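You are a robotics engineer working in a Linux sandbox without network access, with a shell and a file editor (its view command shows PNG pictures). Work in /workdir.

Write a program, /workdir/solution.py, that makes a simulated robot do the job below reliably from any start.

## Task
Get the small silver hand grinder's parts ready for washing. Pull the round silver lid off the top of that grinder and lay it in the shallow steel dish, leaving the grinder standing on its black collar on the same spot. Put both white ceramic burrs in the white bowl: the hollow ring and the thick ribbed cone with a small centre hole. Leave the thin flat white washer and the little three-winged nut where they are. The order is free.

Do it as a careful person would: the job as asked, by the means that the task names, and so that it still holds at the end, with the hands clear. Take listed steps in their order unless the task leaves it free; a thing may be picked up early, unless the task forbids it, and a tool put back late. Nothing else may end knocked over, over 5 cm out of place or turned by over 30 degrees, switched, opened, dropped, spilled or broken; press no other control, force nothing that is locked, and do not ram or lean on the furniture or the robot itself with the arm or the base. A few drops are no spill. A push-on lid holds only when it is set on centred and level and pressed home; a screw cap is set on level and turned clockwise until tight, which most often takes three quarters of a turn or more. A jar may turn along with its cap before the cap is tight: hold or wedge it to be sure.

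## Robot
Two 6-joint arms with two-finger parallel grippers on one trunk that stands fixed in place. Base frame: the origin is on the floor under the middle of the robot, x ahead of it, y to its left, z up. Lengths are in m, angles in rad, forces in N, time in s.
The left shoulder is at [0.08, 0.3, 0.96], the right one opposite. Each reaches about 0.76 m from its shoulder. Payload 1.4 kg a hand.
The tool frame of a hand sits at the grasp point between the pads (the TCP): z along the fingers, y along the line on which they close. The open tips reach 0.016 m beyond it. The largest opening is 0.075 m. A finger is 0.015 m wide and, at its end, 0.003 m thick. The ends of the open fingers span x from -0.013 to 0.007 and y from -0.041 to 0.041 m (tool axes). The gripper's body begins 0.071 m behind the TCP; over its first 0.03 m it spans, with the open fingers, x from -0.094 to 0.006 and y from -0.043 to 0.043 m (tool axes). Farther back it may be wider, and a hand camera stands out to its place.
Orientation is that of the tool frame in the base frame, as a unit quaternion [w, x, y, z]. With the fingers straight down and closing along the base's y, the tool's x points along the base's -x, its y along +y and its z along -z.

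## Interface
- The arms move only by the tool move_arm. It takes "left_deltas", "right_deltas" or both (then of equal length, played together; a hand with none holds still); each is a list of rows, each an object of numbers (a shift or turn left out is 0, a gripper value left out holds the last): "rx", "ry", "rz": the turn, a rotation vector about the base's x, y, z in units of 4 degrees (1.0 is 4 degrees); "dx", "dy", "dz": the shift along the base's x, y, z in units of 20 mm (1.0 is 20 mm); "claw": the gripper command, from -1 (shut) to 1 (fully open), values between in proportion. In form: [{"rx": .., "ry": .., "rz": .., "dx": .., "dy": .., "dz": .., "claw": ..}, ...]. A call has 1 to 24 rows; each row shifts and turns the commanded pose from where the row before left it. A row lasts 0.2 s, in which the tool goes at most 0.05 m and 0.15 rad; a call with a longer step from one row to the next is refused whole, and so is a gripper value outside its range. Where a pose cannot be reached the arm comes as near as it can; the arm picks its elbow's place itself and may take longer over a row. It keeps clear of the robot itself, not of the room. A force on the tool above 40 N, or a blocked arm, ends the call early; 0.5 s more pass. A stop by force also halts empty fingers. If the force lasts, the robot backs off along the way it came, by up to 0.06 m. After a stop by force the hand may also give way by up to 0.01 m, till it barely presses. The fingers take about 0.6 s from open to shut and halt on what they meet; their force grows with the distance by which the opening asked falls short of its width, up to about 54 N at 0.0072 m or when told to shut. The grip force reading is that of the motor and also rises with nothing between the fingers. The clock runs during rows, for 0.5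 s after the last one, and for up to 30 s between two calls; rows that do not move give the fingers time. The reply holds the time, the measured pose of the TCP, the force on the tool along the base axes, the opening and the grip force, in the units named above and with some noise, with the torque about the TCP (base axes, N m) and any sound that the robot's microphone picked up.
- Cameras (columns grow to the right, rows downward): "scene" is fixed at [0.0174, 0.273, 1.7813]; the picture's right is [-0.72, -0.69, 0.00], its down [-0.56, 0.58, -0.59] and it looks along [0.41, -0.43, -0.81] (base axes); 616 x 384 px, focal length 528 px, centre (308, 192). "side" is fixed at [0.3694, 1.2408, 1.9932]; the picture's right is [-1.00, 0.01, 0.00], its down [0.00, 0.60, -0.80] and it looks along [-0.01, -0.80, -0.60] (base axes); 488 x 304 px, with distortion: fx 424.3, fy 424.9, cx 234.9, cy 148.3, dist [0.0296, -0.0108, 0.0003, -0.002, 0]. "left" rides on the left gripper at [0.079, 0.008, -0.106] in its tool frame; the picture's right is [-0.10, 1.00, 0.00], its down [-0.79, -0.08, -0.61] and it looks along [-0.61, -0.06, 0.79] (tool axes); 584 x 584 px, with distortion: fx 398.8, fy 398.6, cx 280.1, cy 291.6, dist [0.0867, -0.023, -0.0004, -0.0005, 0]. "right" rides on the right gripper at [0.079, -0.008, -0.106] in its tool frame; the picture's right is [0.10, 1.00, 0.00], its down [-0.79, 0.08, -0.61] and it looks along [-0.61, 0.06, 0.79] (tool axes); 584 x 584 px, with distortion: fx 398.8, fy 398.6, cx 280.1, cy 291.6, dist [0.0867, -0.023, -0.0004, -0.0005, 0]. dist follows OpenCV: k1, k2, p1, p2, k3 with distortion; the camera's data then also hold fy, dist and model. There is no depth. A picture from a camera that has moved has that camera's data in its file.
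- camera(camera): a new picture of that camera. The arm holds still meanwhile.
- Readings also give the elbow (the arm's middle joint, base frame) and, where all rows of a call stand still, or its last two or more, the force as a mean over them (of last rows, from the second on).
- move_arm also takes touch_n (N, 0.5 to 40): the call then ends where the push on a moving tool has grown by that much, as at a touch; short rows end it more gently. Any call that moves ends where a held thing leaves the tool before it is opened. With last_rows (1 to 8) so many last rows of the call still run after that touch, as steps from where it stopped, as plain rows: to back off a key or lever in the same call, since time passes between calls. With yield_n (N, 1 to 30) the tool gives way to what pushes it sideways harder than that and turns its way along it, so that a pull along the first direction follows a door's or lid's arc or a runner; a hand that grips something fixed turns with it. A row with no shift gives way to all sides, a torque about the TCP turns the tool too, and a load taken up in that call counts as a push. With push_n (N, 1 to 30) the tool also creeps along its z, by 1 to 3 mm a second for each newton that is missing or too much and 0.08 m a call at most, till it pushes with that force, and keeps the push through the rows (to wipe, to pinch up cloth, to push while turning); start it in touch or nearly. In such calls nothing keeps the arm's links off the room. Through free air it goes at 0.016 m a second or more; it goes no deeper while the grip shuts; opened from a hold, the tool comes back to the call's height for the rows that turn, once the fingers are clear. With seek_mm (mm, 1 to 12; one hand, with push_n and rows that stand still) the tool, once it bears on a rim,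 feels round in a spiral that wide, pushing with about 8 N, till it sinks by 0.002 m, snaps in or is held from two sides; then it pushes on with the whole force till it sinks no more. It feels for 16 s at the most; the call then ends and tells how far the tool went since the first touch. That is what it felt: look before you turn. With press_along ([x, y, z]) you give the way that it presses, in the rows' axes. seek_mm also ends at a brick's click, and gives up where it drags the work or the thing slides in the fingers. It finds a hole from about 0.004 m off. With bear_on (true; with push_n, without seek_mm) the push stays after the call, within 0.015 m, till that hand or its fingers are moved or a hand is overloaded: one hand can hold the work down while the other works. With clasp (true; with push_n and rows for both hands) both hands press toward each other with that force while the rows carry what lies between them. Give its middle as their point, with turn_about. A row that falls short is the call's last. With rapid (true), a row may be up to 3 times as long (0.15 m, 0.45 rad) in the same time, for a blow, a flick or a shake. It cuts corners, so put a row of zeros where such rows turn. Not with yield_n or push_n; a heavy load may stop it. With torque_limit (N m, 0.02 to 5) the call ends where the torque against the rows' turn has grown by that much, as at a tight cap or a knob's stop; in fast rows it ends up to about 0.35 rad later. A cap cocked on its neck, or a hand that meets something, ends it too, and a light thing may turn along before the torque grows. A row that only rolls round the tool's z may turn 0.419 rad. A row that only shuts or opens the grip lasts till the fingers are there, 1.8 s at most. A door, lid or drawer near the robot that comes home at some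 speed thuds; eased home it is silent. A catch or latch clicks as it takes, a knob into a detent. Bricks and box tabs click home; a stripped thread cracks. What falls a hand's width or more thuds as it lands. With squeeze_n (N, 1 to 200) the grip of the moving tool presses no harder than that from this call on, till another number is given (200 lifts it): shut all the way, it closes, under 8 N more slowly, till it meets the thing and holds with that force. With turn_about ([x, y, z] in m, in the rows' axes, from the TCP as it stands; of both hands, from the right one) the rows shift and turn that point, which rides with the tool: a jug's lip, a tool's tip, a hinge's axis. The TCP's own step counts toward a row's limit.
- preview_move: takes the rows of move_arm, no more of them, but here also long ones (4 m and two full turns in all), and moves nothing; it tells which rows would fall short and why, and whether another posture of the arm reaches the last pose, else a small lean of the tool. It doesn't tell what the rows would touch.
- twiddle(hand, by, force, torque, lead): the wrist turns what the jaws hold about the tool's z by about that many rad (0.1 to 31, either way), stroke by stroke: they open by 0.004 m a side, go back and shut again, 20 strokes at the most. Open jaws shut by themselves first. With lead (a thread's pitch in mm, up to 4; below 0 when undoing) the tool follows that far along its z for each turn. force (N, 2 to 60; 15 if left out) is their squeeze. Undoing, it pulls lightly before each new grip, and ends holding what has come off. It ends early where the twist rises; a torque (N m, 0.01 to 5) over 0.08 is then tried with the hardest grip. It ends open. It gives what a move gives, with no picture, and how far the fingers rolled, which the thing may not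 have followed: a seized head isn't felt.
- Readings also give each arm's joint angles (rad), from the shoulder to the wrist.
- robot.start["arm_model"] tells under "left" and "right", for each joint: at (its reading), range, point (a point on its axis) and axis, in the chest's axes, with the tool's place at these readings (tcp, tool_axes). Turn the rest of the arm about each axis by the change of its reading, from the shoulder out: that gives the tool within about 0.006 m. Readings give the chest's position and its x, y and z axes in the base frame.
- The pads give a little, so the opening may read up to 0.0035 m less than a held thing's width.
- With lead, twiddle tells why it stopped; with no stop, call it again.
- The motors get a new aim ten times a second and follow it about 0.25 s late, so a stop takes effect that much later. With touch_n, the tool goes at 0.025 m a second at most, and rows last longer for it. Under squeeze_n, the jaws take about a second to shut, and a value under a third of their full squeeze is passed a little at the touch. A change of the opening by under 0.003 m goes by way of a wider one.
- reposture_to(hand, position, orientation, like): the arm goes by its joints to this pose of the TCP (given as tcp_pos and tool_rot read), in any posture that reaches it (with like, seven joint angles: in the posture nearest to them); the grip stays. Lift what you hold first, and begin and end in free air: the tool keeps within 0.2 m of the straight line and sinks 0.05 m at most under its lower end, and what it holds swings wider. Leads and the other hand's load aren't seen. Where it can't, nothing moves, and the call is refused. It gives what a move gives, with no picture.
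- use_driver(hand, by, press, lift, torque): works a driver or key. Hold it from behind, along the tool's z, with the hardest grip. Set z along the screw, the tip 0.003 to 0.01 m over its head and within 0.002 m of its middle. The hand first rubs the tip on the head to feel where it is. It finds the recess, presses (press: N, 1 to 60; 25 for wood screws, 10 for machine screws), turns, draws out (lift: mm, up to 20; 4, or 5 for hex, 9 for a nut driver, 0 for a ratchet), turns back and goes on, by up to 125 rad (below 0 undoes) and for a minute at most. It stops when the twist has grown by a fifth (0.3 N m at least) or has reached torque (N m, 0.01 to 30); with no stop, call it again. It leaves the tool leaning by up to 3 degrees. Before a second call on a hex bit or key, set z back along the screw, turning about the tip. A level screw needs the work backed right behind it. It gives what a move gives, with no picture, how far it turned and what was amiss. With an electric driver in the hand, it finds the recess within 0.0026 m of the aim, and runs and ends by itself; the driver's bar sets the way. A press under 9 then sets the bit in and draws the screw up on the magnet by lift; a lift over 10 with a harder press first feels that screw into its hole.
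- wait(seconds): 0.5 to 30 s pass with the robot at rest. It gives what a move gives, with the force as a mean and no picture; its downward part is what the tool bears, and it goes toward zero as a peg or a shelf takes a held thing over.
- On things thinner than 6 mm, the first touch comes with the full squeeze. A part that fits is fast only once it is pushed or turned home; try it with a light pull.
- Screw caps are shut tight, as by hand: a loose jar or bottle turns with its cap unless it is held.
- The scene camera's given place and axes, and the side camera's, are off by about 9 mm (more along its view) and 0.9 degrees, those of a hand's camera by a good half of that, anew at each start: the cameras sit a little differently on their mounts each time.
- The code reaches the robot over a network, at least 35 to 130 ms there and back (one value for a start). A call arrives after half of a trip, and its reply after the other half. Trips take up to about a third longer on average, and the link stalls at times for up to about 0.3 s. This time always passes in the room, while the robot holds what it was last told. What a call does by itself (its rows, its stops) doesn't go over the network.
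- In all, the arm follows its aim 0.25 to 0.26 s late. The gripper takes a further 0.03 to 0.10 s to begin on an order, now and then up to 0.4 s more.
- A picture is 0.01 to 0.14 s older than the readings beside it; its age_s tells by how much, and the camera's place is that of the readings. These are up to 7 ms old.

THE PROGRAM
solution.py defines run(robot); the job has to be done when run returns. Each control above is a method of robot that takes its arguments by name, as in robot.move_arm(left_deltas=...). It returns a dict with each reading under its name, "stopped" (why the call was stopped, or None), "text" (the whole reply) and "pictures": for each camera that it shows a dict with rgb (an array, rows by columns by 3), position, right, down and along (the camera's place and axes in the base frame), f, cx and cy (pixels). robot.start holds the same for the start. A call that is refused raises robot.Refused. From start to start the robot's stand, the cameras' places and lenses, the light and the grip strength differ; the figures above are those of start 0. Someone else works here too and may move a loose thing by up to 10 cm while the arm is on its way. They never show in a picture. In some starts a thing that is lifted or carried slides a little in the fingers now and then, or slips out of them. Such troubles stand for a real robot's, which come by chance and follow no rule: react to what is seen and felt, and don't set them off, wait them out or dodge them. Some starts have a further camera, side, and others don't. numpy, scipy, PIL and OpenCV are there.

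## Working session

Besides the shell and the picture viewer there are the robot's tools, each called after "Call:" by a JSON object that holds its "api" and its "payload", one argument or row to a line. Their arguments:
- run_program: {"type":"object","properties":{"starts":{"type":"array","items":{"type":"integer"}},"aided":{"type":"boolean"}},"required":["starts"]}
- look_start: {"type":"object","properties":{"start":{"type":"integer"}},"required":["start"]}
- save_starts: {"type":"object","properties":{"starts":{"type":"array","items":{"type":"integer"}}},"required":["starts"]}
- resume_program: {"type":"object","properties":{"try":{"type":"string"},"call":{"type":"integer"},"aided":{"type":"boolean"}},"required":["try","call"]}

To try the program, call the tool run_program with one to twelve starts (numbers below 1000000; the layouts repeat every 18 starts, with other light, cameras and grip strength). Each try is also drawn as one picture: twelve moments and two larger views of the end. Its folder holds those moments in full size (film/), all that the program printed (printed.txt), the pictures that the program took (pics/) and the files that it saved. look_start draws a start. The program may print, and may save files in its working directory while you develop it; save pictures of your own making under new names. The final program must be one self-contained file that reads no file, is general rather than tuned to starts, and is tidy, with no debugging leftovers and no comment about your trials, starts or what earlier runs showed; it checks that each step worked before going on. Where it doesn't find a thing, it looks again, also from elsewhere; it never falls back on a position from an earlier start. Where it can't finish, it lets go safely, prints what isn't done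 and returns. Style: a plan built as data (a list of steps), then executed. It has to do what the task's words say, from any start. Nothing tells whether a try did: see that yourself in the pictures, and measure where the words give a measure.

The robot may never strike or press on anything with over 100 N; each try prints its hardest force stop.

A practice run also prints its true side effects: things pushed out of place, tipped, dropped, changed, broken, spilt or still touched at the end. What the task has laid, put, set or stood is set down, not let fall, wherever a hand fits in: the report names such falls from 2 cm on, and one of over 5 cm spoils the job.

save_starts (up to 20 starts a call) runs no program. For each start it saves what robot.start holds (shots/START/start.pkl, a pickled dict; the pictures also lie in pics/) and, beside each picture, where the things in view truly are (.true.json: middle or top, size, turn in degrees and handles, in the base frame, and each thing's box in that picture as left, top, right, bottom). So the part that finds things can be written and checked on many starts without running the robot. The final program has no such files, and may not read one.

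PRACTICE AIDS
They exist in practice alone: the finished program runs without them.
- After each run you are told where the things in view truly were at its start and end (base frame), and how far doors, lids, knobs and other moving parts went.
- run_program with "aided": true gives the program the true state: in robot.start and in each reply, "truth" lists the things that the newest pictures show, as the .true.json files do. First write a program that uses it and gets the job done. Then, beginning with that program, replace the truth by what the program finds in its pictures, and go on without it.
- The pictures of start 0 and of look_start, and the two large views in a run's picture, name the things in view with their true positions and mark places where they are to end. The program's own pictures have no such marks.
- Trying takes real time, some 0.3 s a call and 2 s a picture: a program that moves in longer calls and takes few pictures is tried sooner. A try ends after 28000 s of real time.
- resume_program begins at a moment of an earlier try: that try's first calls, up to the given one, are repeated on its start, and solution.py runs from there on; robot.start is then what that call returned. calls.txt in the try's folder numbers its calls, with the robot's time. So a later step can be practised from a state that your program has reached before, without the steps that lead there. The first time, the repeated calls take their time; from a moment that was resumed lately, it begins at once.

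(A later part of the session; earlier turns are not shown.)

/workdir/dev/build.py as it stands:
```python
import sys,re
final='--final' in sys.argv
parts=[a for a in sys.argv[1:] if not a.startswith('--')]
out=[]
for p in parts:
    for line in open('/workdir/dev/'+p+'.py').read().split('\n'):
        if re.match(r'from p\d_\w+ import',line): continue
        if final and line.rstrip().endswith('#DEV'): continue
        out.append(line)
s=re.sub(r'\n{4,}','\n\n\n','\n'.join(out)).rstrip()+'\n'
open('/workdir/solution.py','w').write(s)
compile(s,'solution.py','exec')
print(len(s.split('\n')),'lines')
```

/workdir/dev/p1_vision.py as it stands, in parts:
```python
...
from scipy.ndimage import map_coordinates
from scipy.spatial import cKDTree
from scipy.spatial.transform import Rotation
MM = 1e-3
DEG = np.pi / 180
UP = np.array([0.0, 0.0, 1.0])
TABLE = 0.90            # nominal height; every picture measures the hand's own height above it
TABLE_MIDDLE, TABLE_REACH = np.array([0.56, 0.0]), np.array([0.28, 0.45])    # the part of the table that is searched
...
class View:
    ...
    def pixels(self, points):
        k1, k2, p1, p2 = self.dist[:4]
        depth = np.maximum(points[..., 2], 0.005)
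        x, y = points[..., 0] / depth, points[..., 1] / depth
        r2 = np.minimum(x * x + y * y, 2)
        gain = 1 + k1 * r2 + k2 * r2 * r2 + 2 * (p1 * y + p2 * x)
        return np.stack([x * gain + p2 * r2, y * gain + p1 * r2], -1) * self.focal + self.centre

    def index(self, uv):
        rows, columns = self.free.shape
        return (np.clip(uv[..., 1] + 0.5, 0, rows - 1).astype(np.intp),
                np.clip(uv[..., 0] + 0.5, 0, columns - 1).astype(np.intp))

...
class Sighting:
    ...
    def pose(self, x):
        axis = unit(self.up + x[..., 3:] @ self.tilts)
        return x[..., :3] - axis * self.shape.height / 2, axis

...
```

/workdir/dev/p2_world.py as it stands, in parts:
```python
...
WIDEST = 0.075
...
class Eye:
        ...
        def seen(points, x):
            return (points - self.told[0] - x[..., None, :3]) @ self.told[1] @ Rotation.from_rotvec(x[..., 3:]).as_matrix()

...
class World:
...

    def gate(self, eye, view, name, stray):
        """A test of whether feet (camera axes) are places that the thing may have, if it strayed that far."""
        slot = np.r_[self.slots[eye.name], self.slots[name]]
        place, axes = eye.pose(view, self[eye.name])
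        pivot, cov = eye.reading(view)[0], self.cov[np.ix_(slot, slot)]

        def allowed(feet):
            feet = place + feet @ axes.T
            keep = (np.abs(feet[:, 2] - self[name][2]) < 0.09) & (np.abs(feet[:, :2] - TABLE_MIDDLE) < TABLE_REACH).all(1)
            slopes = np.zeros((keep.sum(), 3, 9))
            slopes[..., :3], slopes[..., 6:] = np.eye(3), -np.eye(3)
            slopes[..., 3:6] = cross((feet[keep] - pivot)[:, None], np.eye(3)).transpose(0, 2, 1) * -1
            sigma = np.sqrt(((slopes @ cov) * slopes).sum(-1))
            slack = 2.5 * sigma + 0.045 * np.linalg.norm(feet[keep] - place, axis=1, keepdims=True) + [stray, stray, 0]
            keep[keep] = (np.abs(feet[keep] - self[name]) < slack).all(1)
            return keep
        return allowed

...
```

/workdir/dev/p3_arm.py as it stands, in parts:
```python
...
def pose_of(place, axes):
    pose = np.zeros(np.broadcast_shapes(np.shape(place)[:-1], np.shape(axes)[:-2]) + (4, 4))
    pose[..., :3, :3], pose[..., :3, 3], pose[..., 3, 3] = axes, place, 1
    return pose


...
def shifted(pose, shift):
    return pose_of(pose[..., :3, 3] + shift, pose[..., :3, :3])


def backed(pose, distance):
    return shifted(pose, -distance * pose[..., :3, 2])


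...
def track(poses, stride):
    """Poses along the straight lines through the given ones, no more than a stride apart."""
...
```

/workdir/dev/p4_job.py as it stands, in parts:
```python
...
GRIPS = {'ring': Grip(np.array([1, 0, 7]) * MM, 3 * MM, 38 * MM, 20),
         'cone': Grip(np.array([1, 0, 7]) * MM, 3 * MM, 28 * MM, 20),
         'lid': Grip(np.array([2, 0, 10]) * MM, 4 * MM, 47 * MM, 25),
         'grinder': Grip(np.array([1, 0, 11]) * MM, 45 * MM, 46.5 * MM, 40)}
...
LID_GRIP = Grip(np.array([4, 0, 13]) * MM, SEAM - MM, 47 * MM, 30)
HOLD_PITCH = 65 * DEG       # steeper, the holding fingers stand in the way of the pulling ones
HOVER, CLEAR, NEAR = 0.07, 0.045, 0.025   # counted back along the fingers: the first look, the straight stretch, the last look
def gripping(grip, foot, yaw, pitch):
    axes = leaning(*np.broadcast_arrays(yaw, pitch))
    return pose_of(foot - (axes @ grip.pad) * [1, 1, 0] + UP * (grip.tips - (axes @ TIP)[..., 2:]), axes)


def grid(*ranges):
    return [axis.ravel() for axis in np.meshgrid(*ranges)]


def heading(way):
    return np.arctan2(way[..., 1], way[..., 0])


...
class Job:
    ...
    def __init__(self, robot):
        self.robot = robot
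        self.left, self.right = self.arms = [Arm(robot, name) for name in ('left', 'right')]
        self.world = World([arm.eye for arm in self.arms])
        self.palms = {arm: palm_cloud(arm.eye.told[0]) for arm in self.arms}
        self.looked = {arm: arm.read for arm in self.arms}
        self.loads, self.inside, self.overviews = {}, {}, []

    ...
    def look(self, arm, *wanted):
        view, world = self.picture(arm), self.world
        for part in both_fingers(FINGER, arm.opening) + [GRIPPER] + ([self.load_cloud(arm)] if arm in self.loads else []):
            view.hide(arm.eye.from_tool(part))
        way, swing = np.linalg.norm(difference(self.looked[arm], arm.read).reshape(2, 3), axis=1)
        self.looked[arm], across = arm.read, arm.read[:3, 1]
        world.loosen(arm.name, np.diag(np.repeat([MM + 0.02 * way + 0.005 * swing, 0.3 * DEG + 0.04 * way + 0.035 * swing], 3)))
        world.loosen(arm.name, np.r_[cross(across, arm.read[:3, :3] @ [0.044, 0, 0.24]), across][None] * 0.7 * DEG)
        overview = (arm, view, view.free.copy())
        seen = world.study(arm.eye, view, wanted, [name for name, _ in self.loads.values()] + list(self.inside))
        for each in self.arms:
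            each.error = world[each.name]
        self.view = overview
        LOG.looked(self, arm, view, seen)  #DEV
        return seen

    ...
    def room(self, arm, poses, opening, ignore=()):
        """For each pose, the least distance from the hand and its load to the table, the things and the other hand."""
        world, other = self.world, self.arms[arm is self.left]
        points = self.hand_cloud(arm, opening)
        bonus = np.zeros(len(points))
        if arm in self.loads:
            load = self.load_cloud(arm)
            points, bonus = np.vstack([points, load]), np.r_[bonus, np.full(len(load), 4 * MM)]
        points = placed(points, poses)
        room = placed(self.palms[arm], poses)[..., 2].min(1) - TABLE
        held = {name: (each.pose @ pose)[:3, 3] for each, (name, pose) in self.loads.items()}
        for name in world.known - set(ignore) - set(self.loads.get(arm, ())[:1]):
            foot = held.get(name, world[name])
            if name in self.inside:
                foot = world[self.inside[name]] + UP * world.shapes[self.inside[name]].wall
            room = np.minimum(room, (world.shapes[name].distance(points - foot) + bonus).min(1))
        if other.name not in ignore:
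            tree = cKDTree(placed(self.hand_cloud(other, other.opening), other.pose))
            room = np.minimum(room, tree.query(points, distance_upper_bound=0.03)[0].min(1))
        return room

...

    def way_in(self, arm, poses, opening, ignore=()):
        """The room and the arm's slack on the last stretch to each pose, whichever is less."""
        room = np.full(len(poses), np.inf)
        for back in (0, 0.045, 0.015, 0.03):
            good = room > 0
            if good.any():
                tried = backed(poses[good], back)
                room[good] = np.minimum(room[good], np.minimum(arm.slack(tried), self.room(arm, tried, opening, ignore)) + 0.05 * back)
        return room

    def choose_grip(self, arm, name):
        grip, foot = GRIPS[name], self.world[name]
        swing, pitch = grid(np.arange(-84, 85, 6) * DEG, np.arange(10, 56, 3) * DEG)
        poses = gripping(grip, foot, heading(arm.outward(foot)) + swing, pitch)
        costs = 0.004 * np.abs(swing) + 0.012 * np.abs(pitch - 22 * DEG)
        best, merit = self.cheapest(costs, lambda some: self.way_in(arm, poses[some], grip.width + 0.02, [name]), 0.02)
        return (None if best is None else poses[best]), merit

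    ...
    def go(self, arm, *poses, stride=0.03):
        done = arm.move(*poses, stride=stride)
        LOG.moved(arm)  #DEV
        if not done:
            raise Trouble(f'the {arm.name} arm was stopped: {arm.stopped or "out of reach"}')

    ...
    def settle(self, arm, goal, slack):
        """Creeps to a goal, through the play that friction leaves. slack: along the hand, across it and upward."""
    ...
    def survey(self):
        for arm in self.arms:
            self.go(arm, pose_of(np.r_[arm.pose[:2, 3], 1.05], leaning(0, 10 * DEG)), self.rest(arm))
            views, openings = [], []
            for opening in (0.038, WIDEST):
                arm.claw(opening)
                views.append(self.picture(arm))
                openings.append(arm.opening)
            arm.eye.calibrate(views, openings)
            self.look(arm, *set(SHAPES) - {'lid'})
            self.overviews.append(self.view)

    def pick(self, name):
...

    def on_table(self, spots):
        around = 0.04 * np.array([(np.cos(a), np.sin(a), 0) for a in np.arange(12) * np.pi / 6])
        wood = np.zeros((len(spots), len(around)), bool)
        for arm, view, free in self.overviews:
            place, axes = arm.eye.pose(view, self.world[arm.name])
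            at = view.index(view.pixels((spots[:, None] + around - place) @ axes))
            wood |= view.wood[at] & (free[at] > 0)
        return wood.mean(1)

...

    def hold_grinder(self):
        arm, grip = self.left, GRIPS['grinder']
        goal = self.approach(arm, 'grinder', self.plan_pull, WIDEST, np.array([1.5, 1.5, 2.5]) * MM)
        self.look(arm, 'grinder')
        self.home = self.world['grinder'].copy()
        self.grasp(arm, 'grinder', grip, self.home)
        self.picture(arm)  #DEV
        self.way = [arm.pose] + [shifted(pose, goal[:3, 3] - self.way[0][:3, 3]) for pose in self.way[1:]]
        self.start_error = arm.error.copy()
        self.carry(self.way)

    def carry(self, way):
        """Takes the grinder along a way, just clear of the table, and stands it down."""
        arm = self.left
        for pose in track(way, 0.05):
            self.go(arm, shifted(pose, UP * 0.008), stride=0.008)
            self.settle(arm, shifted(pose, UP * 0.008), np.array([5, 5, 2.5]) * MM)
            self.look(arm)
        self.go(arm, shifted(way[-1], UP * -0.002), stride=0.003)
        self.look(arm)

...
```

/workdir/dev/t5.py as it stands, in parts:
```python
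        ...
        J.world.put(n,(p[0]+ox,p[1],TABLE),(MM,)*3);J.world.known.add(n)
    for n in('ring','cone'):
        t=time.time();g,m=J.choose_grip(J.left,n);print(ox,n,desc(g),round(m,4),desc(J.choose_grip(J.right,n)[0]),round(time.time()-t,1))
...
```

View /workdir/dev/z.png

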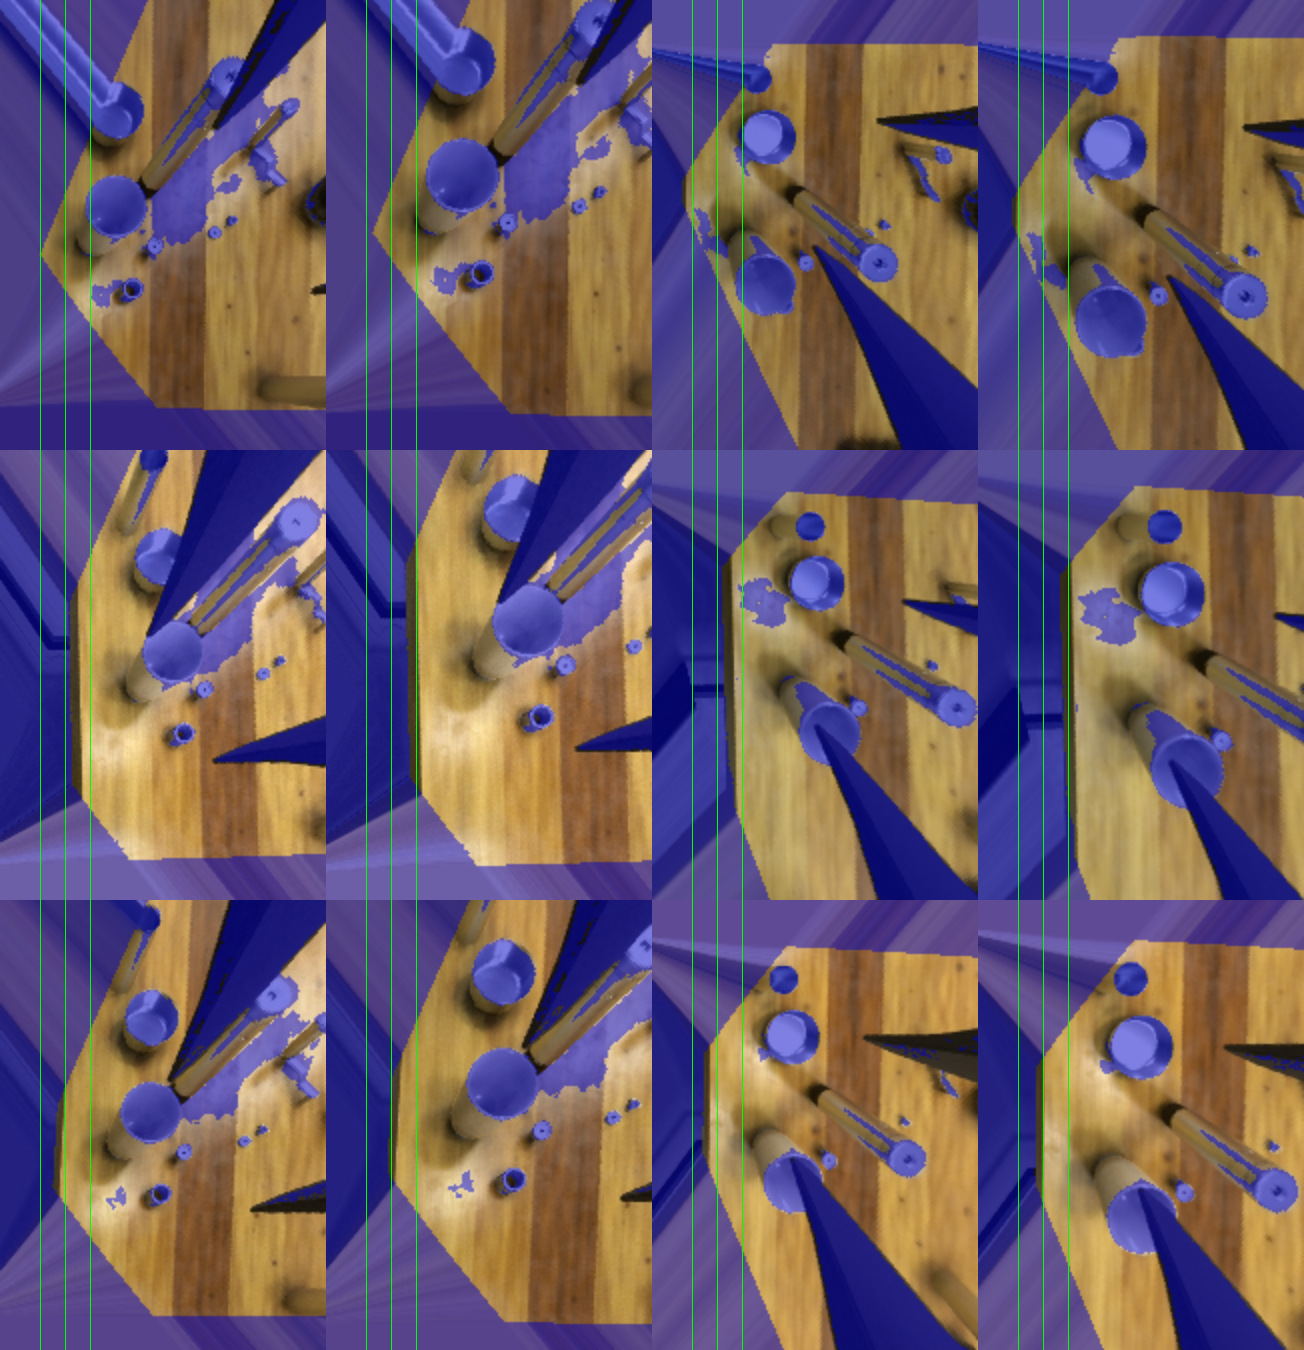

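```bash
cd /workdir/dev
python3 - <<'E'
s=open('p1_vision.py').read()
s=s.replace("from scipy.spatial import cKDTree","from scipy.sparse import coo_matrix\nfrom scipy.sparse.csgraph import dijkstra\nfrom scipy.spatial import ConvexHull, cKDTree")
open('p1_vision.py','w').write(s)
s=open('p4_job.py').read()
a=s.index("    def on_table("); b=s.index("    def hold_grinder(")
s=s[:a]+'''    def inland(self, spots):
        """How far spots lie inside the part of the table that has been seen."""
        edges = ConvexHull(np.vstack(self.wood)).equations
        return -(spots[:, :2] @ edges[:, :2].T + edges[:, 2]).max(1)

    def plan_pull(self):
        """Where to stand the grinder so that both hands can get at it from opposite sides, and the way there."""
        left, right, grip, home = self.left, self.right, GRIPS['grinder'], self.world['grinder']
        steps = np.stack(grid(np.arange(-20, 5), np.arange(-12, 13), np.arange(-22, 5)), 1)
        spots, yaws = home + steps * [0.01, 0.01, 0], steps[:, 2] * 5 * DEG
        holds, at_home = gripping(grip, spots, yaws, HOLD_PITCH), ~steps[:, :2].any(1)
        self.loads[left] = 'grinder', np.linalg.inv(holds[0]) @ pose_of(spots[0], np.eye(3))
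        room = np.where(at_home, np.inf, self.inland(spots) - 0.025)
        room = narrowed(room, lambda some: left.slack(holds[some]))
        room = narrowed(room, lambda some: self.room(left, holds[some], grip.width, ['right']))
        del self.loads[left]

        def toll(room):
            return np.where(room > 3 * MM, (0.015 / np.clip(room, 3 * MM, 0.025)) ** 2, np.inf)

        first = np.flatnonzero(at_home)
        a, b = cKDTree(steps).query_pairs(1.8, output_type='ndarray').T
        prices = np.r_[np.linalg.norm(steps[a] - steps[b], axis=1) * toll(np.minimum(room[a], room[b])),
                       10 * toll(self.way_in(left, holds[first], WIDEST, ['grinder', 'right']))]
        a, b, source = np.r_[a, first], np.r_[b, np.full(len(first), len(steps))], len(steps)
        costs, before = dijkstra(coo_matrix((prices, (a, b)), (source + 1,) * 2), False, source, True)
        last, apart, pitch = grid(np.flatnonzero(costs[:-1] < np.inf), np.array([180, 175, 170]) * DEG, np.array([45, 55]) * DEG)
        pulls = gripping(LID_GRIP, spots[last], yaws[last] + apart, pitch)
        slack = np.where(yaws[last] < -60 * DEG, np.inf, 0)
        for tried in (backed(pulls, CLEAR), shifted(pulls, UP * 0.025)):
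            slack = narrowed(slack, lambda some: right.slack(tried[some]))
        costs = costs[last] + 10 * toll(room[last]) + 20 * toll(slack) + 50 * (np.pi - apart) + 10 * pitch
        if not np.isfinite(costs).any():
            return None
        best = costs.argmin()
        way = [last[best]]
        while before[way[0]] != source:
            way.insert(0, before[way[0]])
        self.way, self.pull = holds[way], (yaws[last[best]] + apart[best], pitch[best])
        print('  pull plan', round(costs[best]), np.round(spots[way[-1]], 3), 'yaws', yaws[way[0]] / DEG, yaws[way[-1]] / DEG, np.array(self.pull) / DEG, 'slack', round(slack[best], 3), 'room', np.round(room[way] * 1e3).astype(int).tolist())  #DEV
        return self.way[0]

'''+s[b:]
s=s.replace('''def heading(way):''','''def narrowed(room, measure):
    """Rooms cut down to a further measure, which is taken only where there is some room left."""
    room, good = room.copy(), np.flatnonzero(room > 0)
    for some in np.array_split(good, len(good) // 300 + 1) if len(good) else ():
        room[some] = np.minimum(room[some], measure(some))
    return room


def heading(way):''')
a=s.index("    def way_in("); b=s.index("    def choose_grip(")
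s=s[:a]+'''    def way_in(self, arm, poses, opening, ignore=()):
        """The room and the arm's slack on the last stretch to each pose, whichever is less."""
        room = np.full(len(poses), np.inf)
        for back in (0, CLEAR, 0.015, 0.03):
            room = narrowed(room, lambda some: arm.slack(backed(poses[some], back)) + 0.05 * back)
            room = narrowed(room, lambda some: self.room(arm, backed(poses[some], back), opening, ignore) + 0.05 * back)
        return room

'''+s[b:]
s=s.replace("self.loads, self.inside, self.overviews = {}, {}, []","self.loads, self.inside, self.wood = {}, {}, []")
s=s.replace("        overview = (arm, view, view.free.copy())\n","").replace("        self.view = overview\n","        self.view = view\n")
s=s.replace("            self.overviews.append(self.view)\n","""            self.wood.append(self.world.wood(arm.eye, self.view))
""")
s=s.replace("for pose in track(way, 0.05):\n            self.go(arm, shifted(pose, UP * 0.008), stride=0.008)\n            self.settle(arm, shifted(pose, UP * 0.008),",
 "for part in [way[:1], *np.array_split(way[1:], len(way) // 5 + 1)]:\n            self.go(arm, *shifted(part, UP * 0.008), stride=0.008)\n            self.settle(arm, shifted(part[-1], UP * 0.008),")
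s=s.replace("self.way = [arm.pose] + [shifted(pose, goal[:3, 3] - self.way[0][:3, 3]) for pose in self.way[1:]]","self.way = shifted(self.way, goal[:3, 3] - self.way[0][:3, 3])")
open('p4_job.py','w').write(s)
s=open('p2_world.py').read()
s=s.replace('''    def gate(''','''    def wood(self, eye, view):
        """Spots that a picture shows to be on the table. Its front is wood too, so they are taken under its top."""
        x, y = np.meshgrid(*[np.arange(mid - far - 0.1, mid + far, 0.005) for mid, far in zip(TABLE_MIDDLE, TABLE_REACH)])
        place, axes = eye.pose(view, self[eye.name])
        at = view.index(view.pixels((np.stack([x, y, 0 * x + TABLE - 0.045], -1) - place) @ axes))
        count, parts, stats, _ = cv2.connectedComponentsWithStats(
            cv2.morphologyEx(view.wood[at] * view.free[at], cv2.MORPH_OPEN, np.ones((5, 5))))
        return np.stack([x, y], -1)[(parts > 0) & (stats[parts, cv2.CC_STAT_AREA] > 300)]

    def gate(''').replace("count, parts, stats, _ = cv2.connectedComponentsWithStats(\n            cv2.morphologyEx(view.wood[at] * view.free[at], cv2.MORPH_OPEN, np.ones((5, 5))))","patches = cv2.morphologyEx(view.wood[at] * view.free[at], cv2.MORPH_OPEN, np.ones((5, 5)))\n        parts, stats = cv2.connectedComponentsWithStats(patches)[1:3]")
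open('p2_world.py','w').write(s)
s=open('t5.py').read()
s=s.replace("    for n in('ring','cone'):","    J.wood=[np.array([(.412+ox,-.3),(.412+ox,.3),(.9,-.3),(.9,.3)])]\n    for n in('ring','cone'):")
open('t5.py','w').write(s)
E
python3 t5.py
```

```text
0 ring (array([0.597, 0.131, 0.92 ]), -23, 31) 0.0177 None 0.2
   rel (array([0.529, 0.031, 0.939]), -30, 26) 0.0025 [0.529 0.03  0.919] 0.6
0 cone (array([0.637, 0.054, 0.918]), -59, 52) 0.0011 None 0.2
   rel (array([0.528, 0.031, 0.941]), -30, 34) 0.0004 [0.527 0.031 0.922] 1.4
  pull plan 66 [ 0.46 -0.08  0.9 ] yaws -10.0 -90.0 [85. 55.] slack 0.029 room [15, 15, 15, 15, 15, 15, 15, 15, 15, 15, 15, 15, 15, 15, 15, 15, 15, 15]
7.6
   rel (array([ 0.552, -0.192,  0.923]), 12, 54) 0.0059 [ 0.56  -0.19   0.903] 0.3
-0.05 ring (array([0.548, 0.131, 0.92 ]), -19, 22) 0.02 None 0.3
   rel (array([0.479, 0.031, 0.937]), -33, 22) 0.003 [0.48  0.03  0.917] 0.4
-0.05 cone (array([0.589, 0.054, 0.919]), -73, 46) 0.0116 (array([0.587, 0.048, 0.919]), 33, 43) 0.5
   rel (array([0.478, 0.031, 0.941]), -33, 34) 0.001 [0.478 0.031 0.922] 1.2
  pull plan 48 [ 0.53 -0.09  0.9 ] yaws -80.0 -95.0 [80. 55.] slack 0.025 room [15, 15, 15, 15, 15, 15]
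7.1
   rel (array([ 0.502, -0.192,  0.923]), 14, 54) 0.0059 [ 0.51  -0.19   0.903] 0.4
-0.1 ring (array([0.498, 0.131, 0.92 ]), -21, 22) 0.02 (array([0.496, 0.129, 0.919]), 20, 43) 0.5
   rel (array([0.429, 0.031, 0.937]), -36, 22) 0.003 [0.43  0.03  0.917] 0.5
-0.1 cone (array([0.538, 0.051, 0.92 ]), -22, 25) 0.0175 (array([0.537, 0.048, 0.92 ]), 36, 37) 0.3
   rel (array([0.428, 0.031, 0.941]), -36, 26) 0.0021 [0.43 0.03 0.92] 0.8
  pull plan 39 [ 0.51 -0.07  0.9 ] yaws -95.0 -100.0 [80. 55.] slack 0.034 room [15, 15, 15]
10.2
   rel (array([ 0.452, -0.192,  0.923]), 15, 54) 0.0059 [ 0.46  -0.19   0.903] 0.5
```

```bash
cd /workdir/dev; sed -i 's/room = placed(self.palms\[arm\], poses)\[..., 2\].min(1) - TABLE$/room = 0.7 * (placed(self.palms[arm], poses)[..., 2].min(1) - TABLE)/' p4_job.py; grep -n "0.7 \* (placed" p4_job.py; python3 t5.py && python3 build.py p1_vision p2_world p3_arm p4_job logger
```

```text
115:        room = 0.7 * (placed(self.palms[arm], poses)[..., 2].min(1) - TABLE)
0 ring (array([0.597, 0.131, 0.92 ]), -23, 31) 0.0177 None 0.2
   rel (array([0.529, 0.031, 0.939]), -30, 26) 0.0025 [0.529 0.03  0.919] 0.7
0 cone (array([0.638, 0.054, 0.919]), -59, 49) -0.0007 None 0.2
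   rel (array([0.528, 0.031, 0.941]), -30, 34) 0.0007 [0.528 0.031 0.922] 1.3
  pull plan 108 [ 0.46 -0.07  0.9 ] yaws -14.999999999999998 -95.0 [85. 55.] slack 0.031 room [11, 11, 11, 11, 11, 11, 11, 11, 11, 10, 10, 10, 11, 11, 11, 10, 11, 10]
7.0
   rel (array([ 0.552, -0.192,  0.923]), 12, 54) 0.0059 [ 0.56  -0.19   0.903] 0.4
-0.05 ring (array([0.548, 0.131, 0.92 ]), -19, 22) 0.02 None 0.4
   rel (array([0.479, 0.031, 0.937]), -33, 22) 0.003 [0.48  0.03  0.917] 0.5
-0.05 cone (array([0.588, 0.054, 0.919]), -67, 43) 0.009 (array([0.587, 0.048, 0.919]), 33, 43) 0.5
   rel (array([0.478, 0.031, 0.941]), -33, 34) 0.0013 [0.479 0.031 0.921] 1.6
  pull plan 74 [ 0.54 -0.07  0.9 ] yaws -80.0 -95.0 [80. 55.] slack 0.023 room [11, 11, 11, 11, 11]
7.8
   rel (array([ 0.502, -0.192,  0.923]), 14, 54) 0.0059 [ 0.51  -0.19   0.903] 0.5
-0.1 ring (array([0.498, 0.131, 0.92 ]), -21, 22) 0.02 (array([0.496, 0.129, 0.919]), 20, 43) 0.5
   rel (array([0.429, 0.031, 0.937]), -36, 22) 0.003 [0.43  0.03  0.917] 0.8
-0.1 cone (array([0.538, 0.051, 0.92 ]), -22, 25) 0.0175 (array([0.537, 0.048, 0.92 ]), 36, 37) 0.3
   rel (array([0.428, 0.031, 0.941]), -36, 26) 0.0021 [0.43 0.03 0.92] 0.8
  pull plan 61 [ 0.52 -0.06  0.9 ] yaws -95.0 -100.0 [80. 55.] slack 0.033 room [11, 10]
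9.4
   rel (array([ 0.452, -0.192,  0.923]), 15, 54) 0.0059 [ 0.46  -0.19   0.903] 0.3
1083 lines
```

Call:
{"api": "run_program", "payload": {
  "starts": [2,4],
  "aided": true
}}

```text
start 2: the program ran to its end; ended at 124 s after 76 calls; force stops 0; side effects: grinder is still touched; picture: runs/010_start2/film.png
truly, at the start (base frame, m): small coffee grinder middle [0.58, -0.07, 0.961], turned 90.0 degrees; small grinder cone burr middle [0.59, 0.05, 0.908], turned 90.0 degrees; white cupping bowl middle [0.48, 0.03, 0.929], turned 90.0 degrees; small grinder ring burr middle [0.55, 0.13, 0.907], turned 90.0 degrees; small grinder catch cup middle [0.465, -0.296, 0.926], turned 90.0 degrees; steel parts dish middle [0.51, -0.19, 0.912], turned 90.0 degrees; small grinder lid middle [0.58, -0.07, 1.0], turned 90.0 degrees; coffee press middle [0.49, 0.63, 0.986], turned 110.0 degrees; dark roast jar lid middle [0.45, -0.64, 0.996], turned 90.0 degrees; plunger middle [0.499, 0.605, 1.023], turned 110.0 degrees
truly, at the end (base frame, m): small coffee grinder middle [0.539, -0.073, 0.985], turned 78.0 degrees; small grinder cone burr middle [0.479, 0.028, 0.915], turned 122.0 degrees; white cupping bowl middle [0.48, 0.03, 0.929], turned 90.0 degrees; small grinder ring burr middle [0.479, 0.029, 0.914], turned 77.0 degrees; small grinder shaft middle [0.539, -0.074, 0.969], turned to -0.0 degrees (shut 0.0, open 360.0); small grinder lid middle [0.539, -0.073, 1.024], turned 78.0 degrees; steel parts dish middle [0.51, -0.19, 0.912], turned 90.0 degrees; small grinder click washer middle [0.725, 0.008, 0.902], turned 105.0 degrees; small grinder adjustment nut middle [0.755, -0.012, 0.903], turned 130.0 degrees; small grinder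 catch cup middle [0.465, -0.296, 0.926], turned 90.0 degrees; small grinder crank knob middle [0.798, -0.169, 0.923], turned to -0.0 degrees (shut 0.0, open 360.0); small grinder crank handle middle [0.817, -0.121, 0.902], turned -112.0 degrees; glass succulent planter middle [0.95, -0.05, 0.942], turned 90.0 degrees; dark roast jar lid middle [0.45, -0.64, 0.996], turned 90.0 degrees
truly, parts that move: small grinder crank knob turns from 0 (shut) to 360 (open) degrees: -0 at the start, -0 to -0 on the way, -0 at the end; small grinder shaft turns from 0 (shut) to 360 (open) degrees: -0 at the start, -0 to -0 on the way, -0 at the end
   self.go(arm, *shifted(part, UP * 0.008), stride=0.008)
    ~~~~~~~^^^^^^^^^^^^^^^^^^^^^^^^^^^^^^^^^^^^^^^^^^^^^^^
  File "solution.py", line 791, in go
    raise Trouble(f'the {arm.name} arm was stopped: {arm.stopped or "out of reach"}')
<run_path>.Trouble: the left arm was stopped: out of reach

start 4: the program ran to its end; ended at 239 s after 161 calls; force stops 0; side effects: grinder tipped; grinder was pushed out of place; picture: runs/010_start4/film.png
truly, at the start (base frame, m): small coffee grinder middle [0.63, -0.07, 0.961], turned 90.0 degrees; small grinder cone burr middle [0.64, 0.05, 0.908], turned 90.0 degrees; white cupping bowl middle [0.53, 0.03, 0.929], turned 90.0 degrees; small grinder ring burr middle [0.6, 0.13, 0.907], turned 90.0 degrees; small grinder catch cup middle [0.515, -0.296, 0.926], turned 90.0 degrees; steel parts dish middle [0.56, -0.19, 0.912], turned 90.0 degrees; dark roast jar middle [0.5, -0.64, 0.947], turned 90.0 degrees; coffee press middle [0.54, 0.63, 0.986], turned 110.0 degrees; dark roast jar lid middle [0.5, -0.64, 0.996], turned 90.0 degrees; small grinder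 lid middle [0.63, -0.07, 1.0], turned 90.0 degrees; plunger middle [0.549, 0.605, 1.023], turned 110.0 degrees
truly, at the end (base frame, m): small coffee grinder middle [0.554, -0.115, 0.923], turned -105.0 degrees; small grinder cone burr middle [0.531, 0.03, 0.915], turned 114.0 degrees; white cupping bowl middle [0.53, 0.03, 0.929], turned 90.0 degrees; small grinder ring burr middle [0.532, 0.03, 0.914], turned 77.0 degrees; small grinder catch cup middle [0.515, -0.296, 0.926], turned 90.0 degrees; small grinder lid middle [0.516, -0.104, 0.923], turned -105.0 degrees; steel parts dish middle [0.56, -0.191, 0.912], turned 89.0 degrees; plunger middle [0.549, 0.605, 1.023], turned 110.0 degrees; dark roast jar lid middle [0.5, -0.64, 0.996], turned 90.0 degrees
truly, parts that move: small grinder crank knob turns from 0 (shut) to 360 (open) degrees: -0 at the start, -0 to -0 on the way, -0 at the end; small grinder shaft turns from 0 (shut) to 360 (open) degrees: -0 at the start, -0.2 to -0 on the way, -0.1 at the end
```

```bash
cd /workdir/runs/010_start2; sed -n '/STEP hold/,$p' trace.txt | cut -c1-220 | grep -v '^  \(File\|  \)' | head -40; echo; cd ../010_start4;  sed -n '/STEP hold/,$p' trace.txt | cut -c1-220 | head -120
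```

```text
 57 STEP hold the grinder
 57   pull plan 74 [ 0.527 -0.078  0.9  ] yaws -85.0 -100.0 [80. 55.] slack 0.03 room [10, 10, 10, 10, 10, 10]
 57   goal grinder [ 0.576 -0.059  0.958] yaw -85 pitch 65
 57    travel left 0.002 0.02 0.026
 58    move l -0.3 -0.2 9.6 0.1 -0.8 0.3 F [-2.1 -0.4  0. ] w 0.0347
 60 look l -4.8 -6.1 6.2 -0.9 -4.8 -3.1 | grin 0.87/1 (-3 2) dish 0.67/5 (-3 0) t36
 61    move l -0.4 1.0 -2.5 -0.2 1.0 -0.1 F [-6.7  2.3 -0.9] w 0.0746
 61   settle 0 [-1.1 -0.3 -2.5]
 62 look l -4.0 -4.0 5.5 -1.2 -5.0 -3.1 | grin 0.89/3 (-3 1) dish 0.70/3 (-4 0) t37
 63    move l 0.7 -0.5 1.1 0.1 -0.4 -0.1 F [ 0.  -0.2  1.4] w 0.0746
 63   settle 0 [0.5 0.6 1.1]
 64 look l -4.8 -2.5 4.9 -1.2 -4.9 -3.0 | grin 0.87/1 (-3 1) dish 0.68/4 (-3 1) t37
 65   grasp grinder 0.0462
 67    move l -1.3 1.3 0.6 0.5 0.0 0.4 F [-3.4  1.5 -0.6] w 0.0462
 67   settle 0 [-1.4 -1.2  0.6]
 68 look l -4.9 1.7 -3.8 0.6 -4.6 -2.7 | dish 0.65/24 (-4 1) t38
 69    move l 2.0 1.8 -6.0 0.5 0.6 0.5 F [-3.8  2.1 -1.7] w 0.0462
 74   settle 5 [ 0.1  0.3 -1.4]
 75 look l -5.2 -4.1 4.3 -1.4 -4.8 -2.8 | dish 0.57/9 (-4 1) t39
 76   HALT left None ["left hand out of reach, approached as far as the arm can: row 6 (row 6: the arm can't take that pose from this posture; short by 0.003 m and 0.017 rad)"]
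 76    move l 5.7 6.8 9.7 -0.6 -1.9 3.3 F [-2.2  1.3  0.1] w 0.0462
 76 Traceback (most recent call last):
<run_path>.Trouble: the left arm was stopped: out of reach


 59 STEP hold the grinder
 59   pull plan 110 [ 0.458 -0.069  0.9  ] yaws -14.999999999999998 -95.0 [85. 55.] slack 0.029 room [10, 10, 10, 10, 10, 10, 10, 10, 10, 10, 10, 10, 10, 10, 10, 10, 10, 10]
 59   goal grinder [ 0.619 -0.067  0.958] yaw -15 pitch 65
 59    travel left 0.002 0.0 0.018
 60    move l -2.2 0.6 0.6 -0.1 0.1 -0.1 F [0.  0.5 2.4] w 0.0348
 62 look l -2.1 -0.6 7.2 1.1 -2.1 -1.7 | grin 0.83/1 (-1 1) bowl 0.47/2 (-2 1) dish 0.36/4 (-1 1) t37
 63    move l 1.4 -2.1 1.1 -0.3 -0.3 -0.1 F [-8.6  5.3 -3. ] w 0.0747
 63   settle 0 [ 1.9 -1.7  1.1]
 64 look l -3.9 -1.3 7.4 1.1 -1.8 -1.0 | grin 0.90/1 (-1 3) wash 0.86/1 (-4 4) t38
 65    move l 0.1 -0.6 1.1 -0.3 0.1 0.5 F [-8.7  6.7 -2. ] w 0.0747
 65   settle 0 [ 0.3 -0.5  1.1]
 66 look l -3.8 -1.1 7.5 1.1 -1.7 -0.9 | grin 0.89/0 (-2 3) wash 0.85/1 (-4 3) t39
 67   grasp grinder 0.0462
 69    move l -0.6 0.5 -5.2 0.4 0.4 0.1 F [ 1.9 -2.3 -1.6] w 0.0462
 74   settle 5 [-0.3 -0.3 -0.4]
 75 look l -4.4 -0.5 6.7 1.2 -1.4 -0.8 | wash 0.86/1 (-4 4) t40
 76    move l -2.0 2.4 -6.5 0.4 0.6 0.1 F [ 1.1 -1.4 -1.5] w 0.0462
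 79   settle 3 [-0.3  0.4  0.2]
 80 look l -4.7 -3.4 6.8 1.2 -2.0 -0.9 | dish 0.66/1 (-1 1) t40
 81    move l -1.0 2.4 -5.5 0.4 0.9 0.5 F [ 2.4 -1.8 -1.8] w 0.0462
 83   settle 2 [-1.7 -0.3 -2.3]
 84 look l -4.2 -6.4 8.0 0.9 -2.7 -1.3 | cup 0.73/1 (-2 1) dish 0.34/1 (-2 1) t41
 85    move l 1.8 -0.4 3.2 -0.3 -0.3 0.8 F [ 0.5 -1.3 -2. ] w 0.0462
 89   settle 4 [-0.1 -0.1  1.2]
 90 look l -4.2 -6.4 8.0 0.9 -2.7 -1.3 |  t42
 91    move l 2.7 0.2 7.9 -0.2 -1.2 0.5 F [-8.4  2.9 -2.3] w 0.0462
 94   settle 3 [0.  1.  2.5]
 95 look l -6.1 -8.3 10.5 -0.2 -2.7 -2.3 | cup 0.41/1 (-2 1) t43
 96    move l 0.4 -3.5 7.6 -1.4 -0.4 -1.0 F [2.  0.2 2.8] w 0.0462
 97 look l -6.3 -8.2 10.4 -0.4 -2.8 -2.4 | cup 0.46/0 (-2 1) t44
 97 STEP pull the lid off
 98   press [ 0.4593 -0.0621  0.9631] [1.9 0.2 3.6]
 99   press [ 0.4601 -0.0625  0.9629] [0.4 0.8 3.5]
100   press [ 0.4602 -0.0633  0.9627] [1.3 0.8 4.4]
100   goal grinder [ 0.458 -0.08   1.013] yaw 85 pitch 55
100    travel right 0.002 0.0 0.055
101    move r -0.5 0.3 0.2 -0.2 0.2 0.0 F [-5.3  1.4 -2.5] w 0.0751
103 look r -2.6 -0.1 -4.4 1.9 3.0 -1.4 | grin 0.77/2 (-4 -2) bowl 0.55/4 (-3 0) t45
104    move r -3.2 -1.1 -4.8 0.3 0.8 0.1 F [6.4 0.3 2.3] w 0.0611
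105   settle 1 [-1.4  2.8 -2.8]
106 look r -1.6 -3.7 -3.7 2.4 3.7 -0.9 | grin 0.81/2 (-4 -3) bowl 0.49/5 (-3 2) t47
107    move r -0.2 0.7 2.6 -0.0 -0.3 0.2 F [3.6 0.  2.7] w 0.0611
110   settle 3 [-0.3  0.4 -0.4]
111 look r -2.4 -3.1 -3.4 2.1 3.6 -1.1 | grin 0.81/1 (-4 -3) bowl 0.52/3 (-2 1) t48
114   grasp lid 0.044
115   pull 0 [-0.5 -1.1  0.4] [-0.3 -0.1  0. ] [-4.8 -1.1 -3. ] [1.4 0.3 3.5] 0.044 [0.461, -0.066, 1.0]
117   pull 1 [-1.1 -1.7  0.9] [-0.5 -0.3 -0.2] [-5.5 -0.7 -2.8] [1.3 0.4 3.2] 0.044 [0.461, -0.067, 1.0]
119   pull 2 [-1.3 -2.2  1.5] [-0.3 -0.7  0. ] [-4.1 -0.9 -4.3] [ 1.2 -0.2  3.8] 0.044 [0.46, -0.067, 1.0]
121   HALT right stopped in row 3 (right hand): the held thing left the tool; the commanded pose is now the measured one []
121   pull 3 [ 0.5 -2.4 10.1] [ 0.4 -0.4  0.3] [-1.7 -1.   0.3] [-0.7  0.5 -0.1] 0.0185 [0.461, -0.065, 1.0]
123   pull 4 [ 0.4 -2.3 12.5] [ 0.4 -0.4  0.2] [-3.3 -0.5 -3. ] [ 0.4 -0.4  0.3] 0.0 [0.461, -0.065, 1.0]
125   pull 5 [ 0.4 -2.1 19.4] [ 0.4 -0.5  0.2] [-5.3 -0.5 -3.2] [-0.2  0.2 -0.5] 0.0 [0.461, -0.065, 1.0]
127   pull 6 [-0.2 -2.1 22.5] [ 0.4 -0.4  0.2] [-4.6 -0.5 -2.4] [-0.3  0.9 -0.7] 0.0 [0.461, -0.065, 1.0]
130    move r 0.2 0.0 -0.4 0.1 0.1 -0.1 F [-5.1  0.2 -3.9] w 0.0
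130 STEP lay the lid in the dish
130   goal dish [ 0.549 -0.191  0.925] yaw 13 pitch 54
130    travel right 0.002 0.0 0.026
131    move r -1.4 0.1 -2.6 -0.4 0.4 0.6 F [ 0.  -0.3  0.9] w 0.0
132 look r -1.0 -0.8 -3.0 1.0 1.2 -0.3 | dish 0.89/1 (-2 1) wash 0.83/2 (-5 2) cup 0.42/1 (-2 1) bowl 0.36/0 (-3 1) t50
133    move r 0.8 0.6 1.9 0.3 -0.4 -0.5 F [-3.7 -0.5 -0.9] w 0.0
133   settle 0 [0.9 0.4 1.9]
134 look r -1.4 1.2 -3.3 1.0 0.9 -0.3 | dish 0.81/1 (-3 1) wash 0.71/6 (-4 1) t51
135    move r 0.4 0.0 0.9 0.1 -0.2 0.0 F [-4.4  0.   1. ] w 0.0
135   settle 0 [ 0.4 -0.1  0.9]
138    move r 0.1 -1.0 -0.8 -0.1 -0.1 -0.1 F [2.8 1.6 0.6] w 0.0081
139 look r -1.9 0.7 -3.2 1.1 1.4 -0.5 | dish 0.85/0 (-3 1) wash 0.74/1 (-4 0) cup 0.51/1 (-3 1) t52
139    travel right 0.002 0.0 0.04
140    move r 0.9 0.7 -1.6 0.0 0.0 0.1 F [-3.1 -1.3 -3.2] w 0.0081
142 look r -1.2 0.2 -2.4 0.8 1.2 -1.3 | dish 0.84/0 (-3 1) cup 0.69/0 (-3 1) wash 0.67/1 (-4 0) t53
142 STEP stand the grinder on its spot
143    move l -1.2 2.0 -1.5 0.4 0.8 0.1 F [-8.8  2.6 -3.5] w 0.0462
143   settle 0 [-1.9 -1.3 -1.5]
144 look l -8.8 -8.8 9.6 -0.4 -2.8 -3.0 | cup 0.36/4 (-3 1) t54
145    move l -3.2 -0.3 -3.4 1.5 -0.2 -0.2 F [ 4.3 -2.5  0.1] w 0.0462
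146   settle 1 [ 0.5 -0.4 -0.7]
147 look l -10.9 -11.1 7.7 0.2 -3.6 -3.6 | cup 0.44/2 (-3 1) t55
148    move l -0.1 -0.8 1.5 0.4 -0.3 -0.6 F [-4.2  3.6 -2.2] w 0.0462
148   settle 0 [ 0.5 -0.6  1.5]
149 look l -3.0 -6.1 7.9 1.0 -3.2 -1.4 | dish 0.70/7 (-3 1) cup 0.56/4 (-3 1) t56
150    move l -0.3 -0.4 -0.5 1.0 -0.2 -0.2 F [-4.5  4.9 -1.9] w 0.0462
150   settle 0 [-0.1 -0.5 -0.5]
151 look l -2.5 -4.3 7.6 1.3 -2.8 -1.4 | dish 0.49/1 (-3 1) t57
152    move l -0.2 -1.4 0.2 0.5 0.0 0.2 F [-6.8  4.6 -2.5] w 0.0462
152   settle 0 [ 0.1 -1.5  0.2]
153 look l -2.8 -3.8 6.6 1.1 -1.6 -1.5 | wash 0.84/1 (-4 -0) t58
154    move l 3.0 -1.1 3.2 -0.7 -0.5 0.1 F [ 4.7 -5.1 -0.2] w 0.0462
155 look l -2.4 -3.5 7.3 1.1 -1.3 -1.5 | wash 0.85/0 (-4 -0) t59
157    move l 1.0 -1.2 3.0 -0.5 -0.5 -0.3 F [ 4.7 -2.4  0.1] w 0.0751
158 look l -2.8 -1.0 6.8 1.1 -1.3 -2.1 | bowl 0.42/1 (-2 1) t60
158    travel left 0.002 0.0 0.026
159    move l 0.4 0.9 7.5 -1.4 -0.7 -0.7 F [-2.6 -1.6 -4.1] w 0.0751
161 look l 1.3 1.5 7.8 0.4 -2.4 -2.5 | cup 0.80/1 (-3 1) bowl 0.69/2 (-2 1) wash 0.59/3 t62
```

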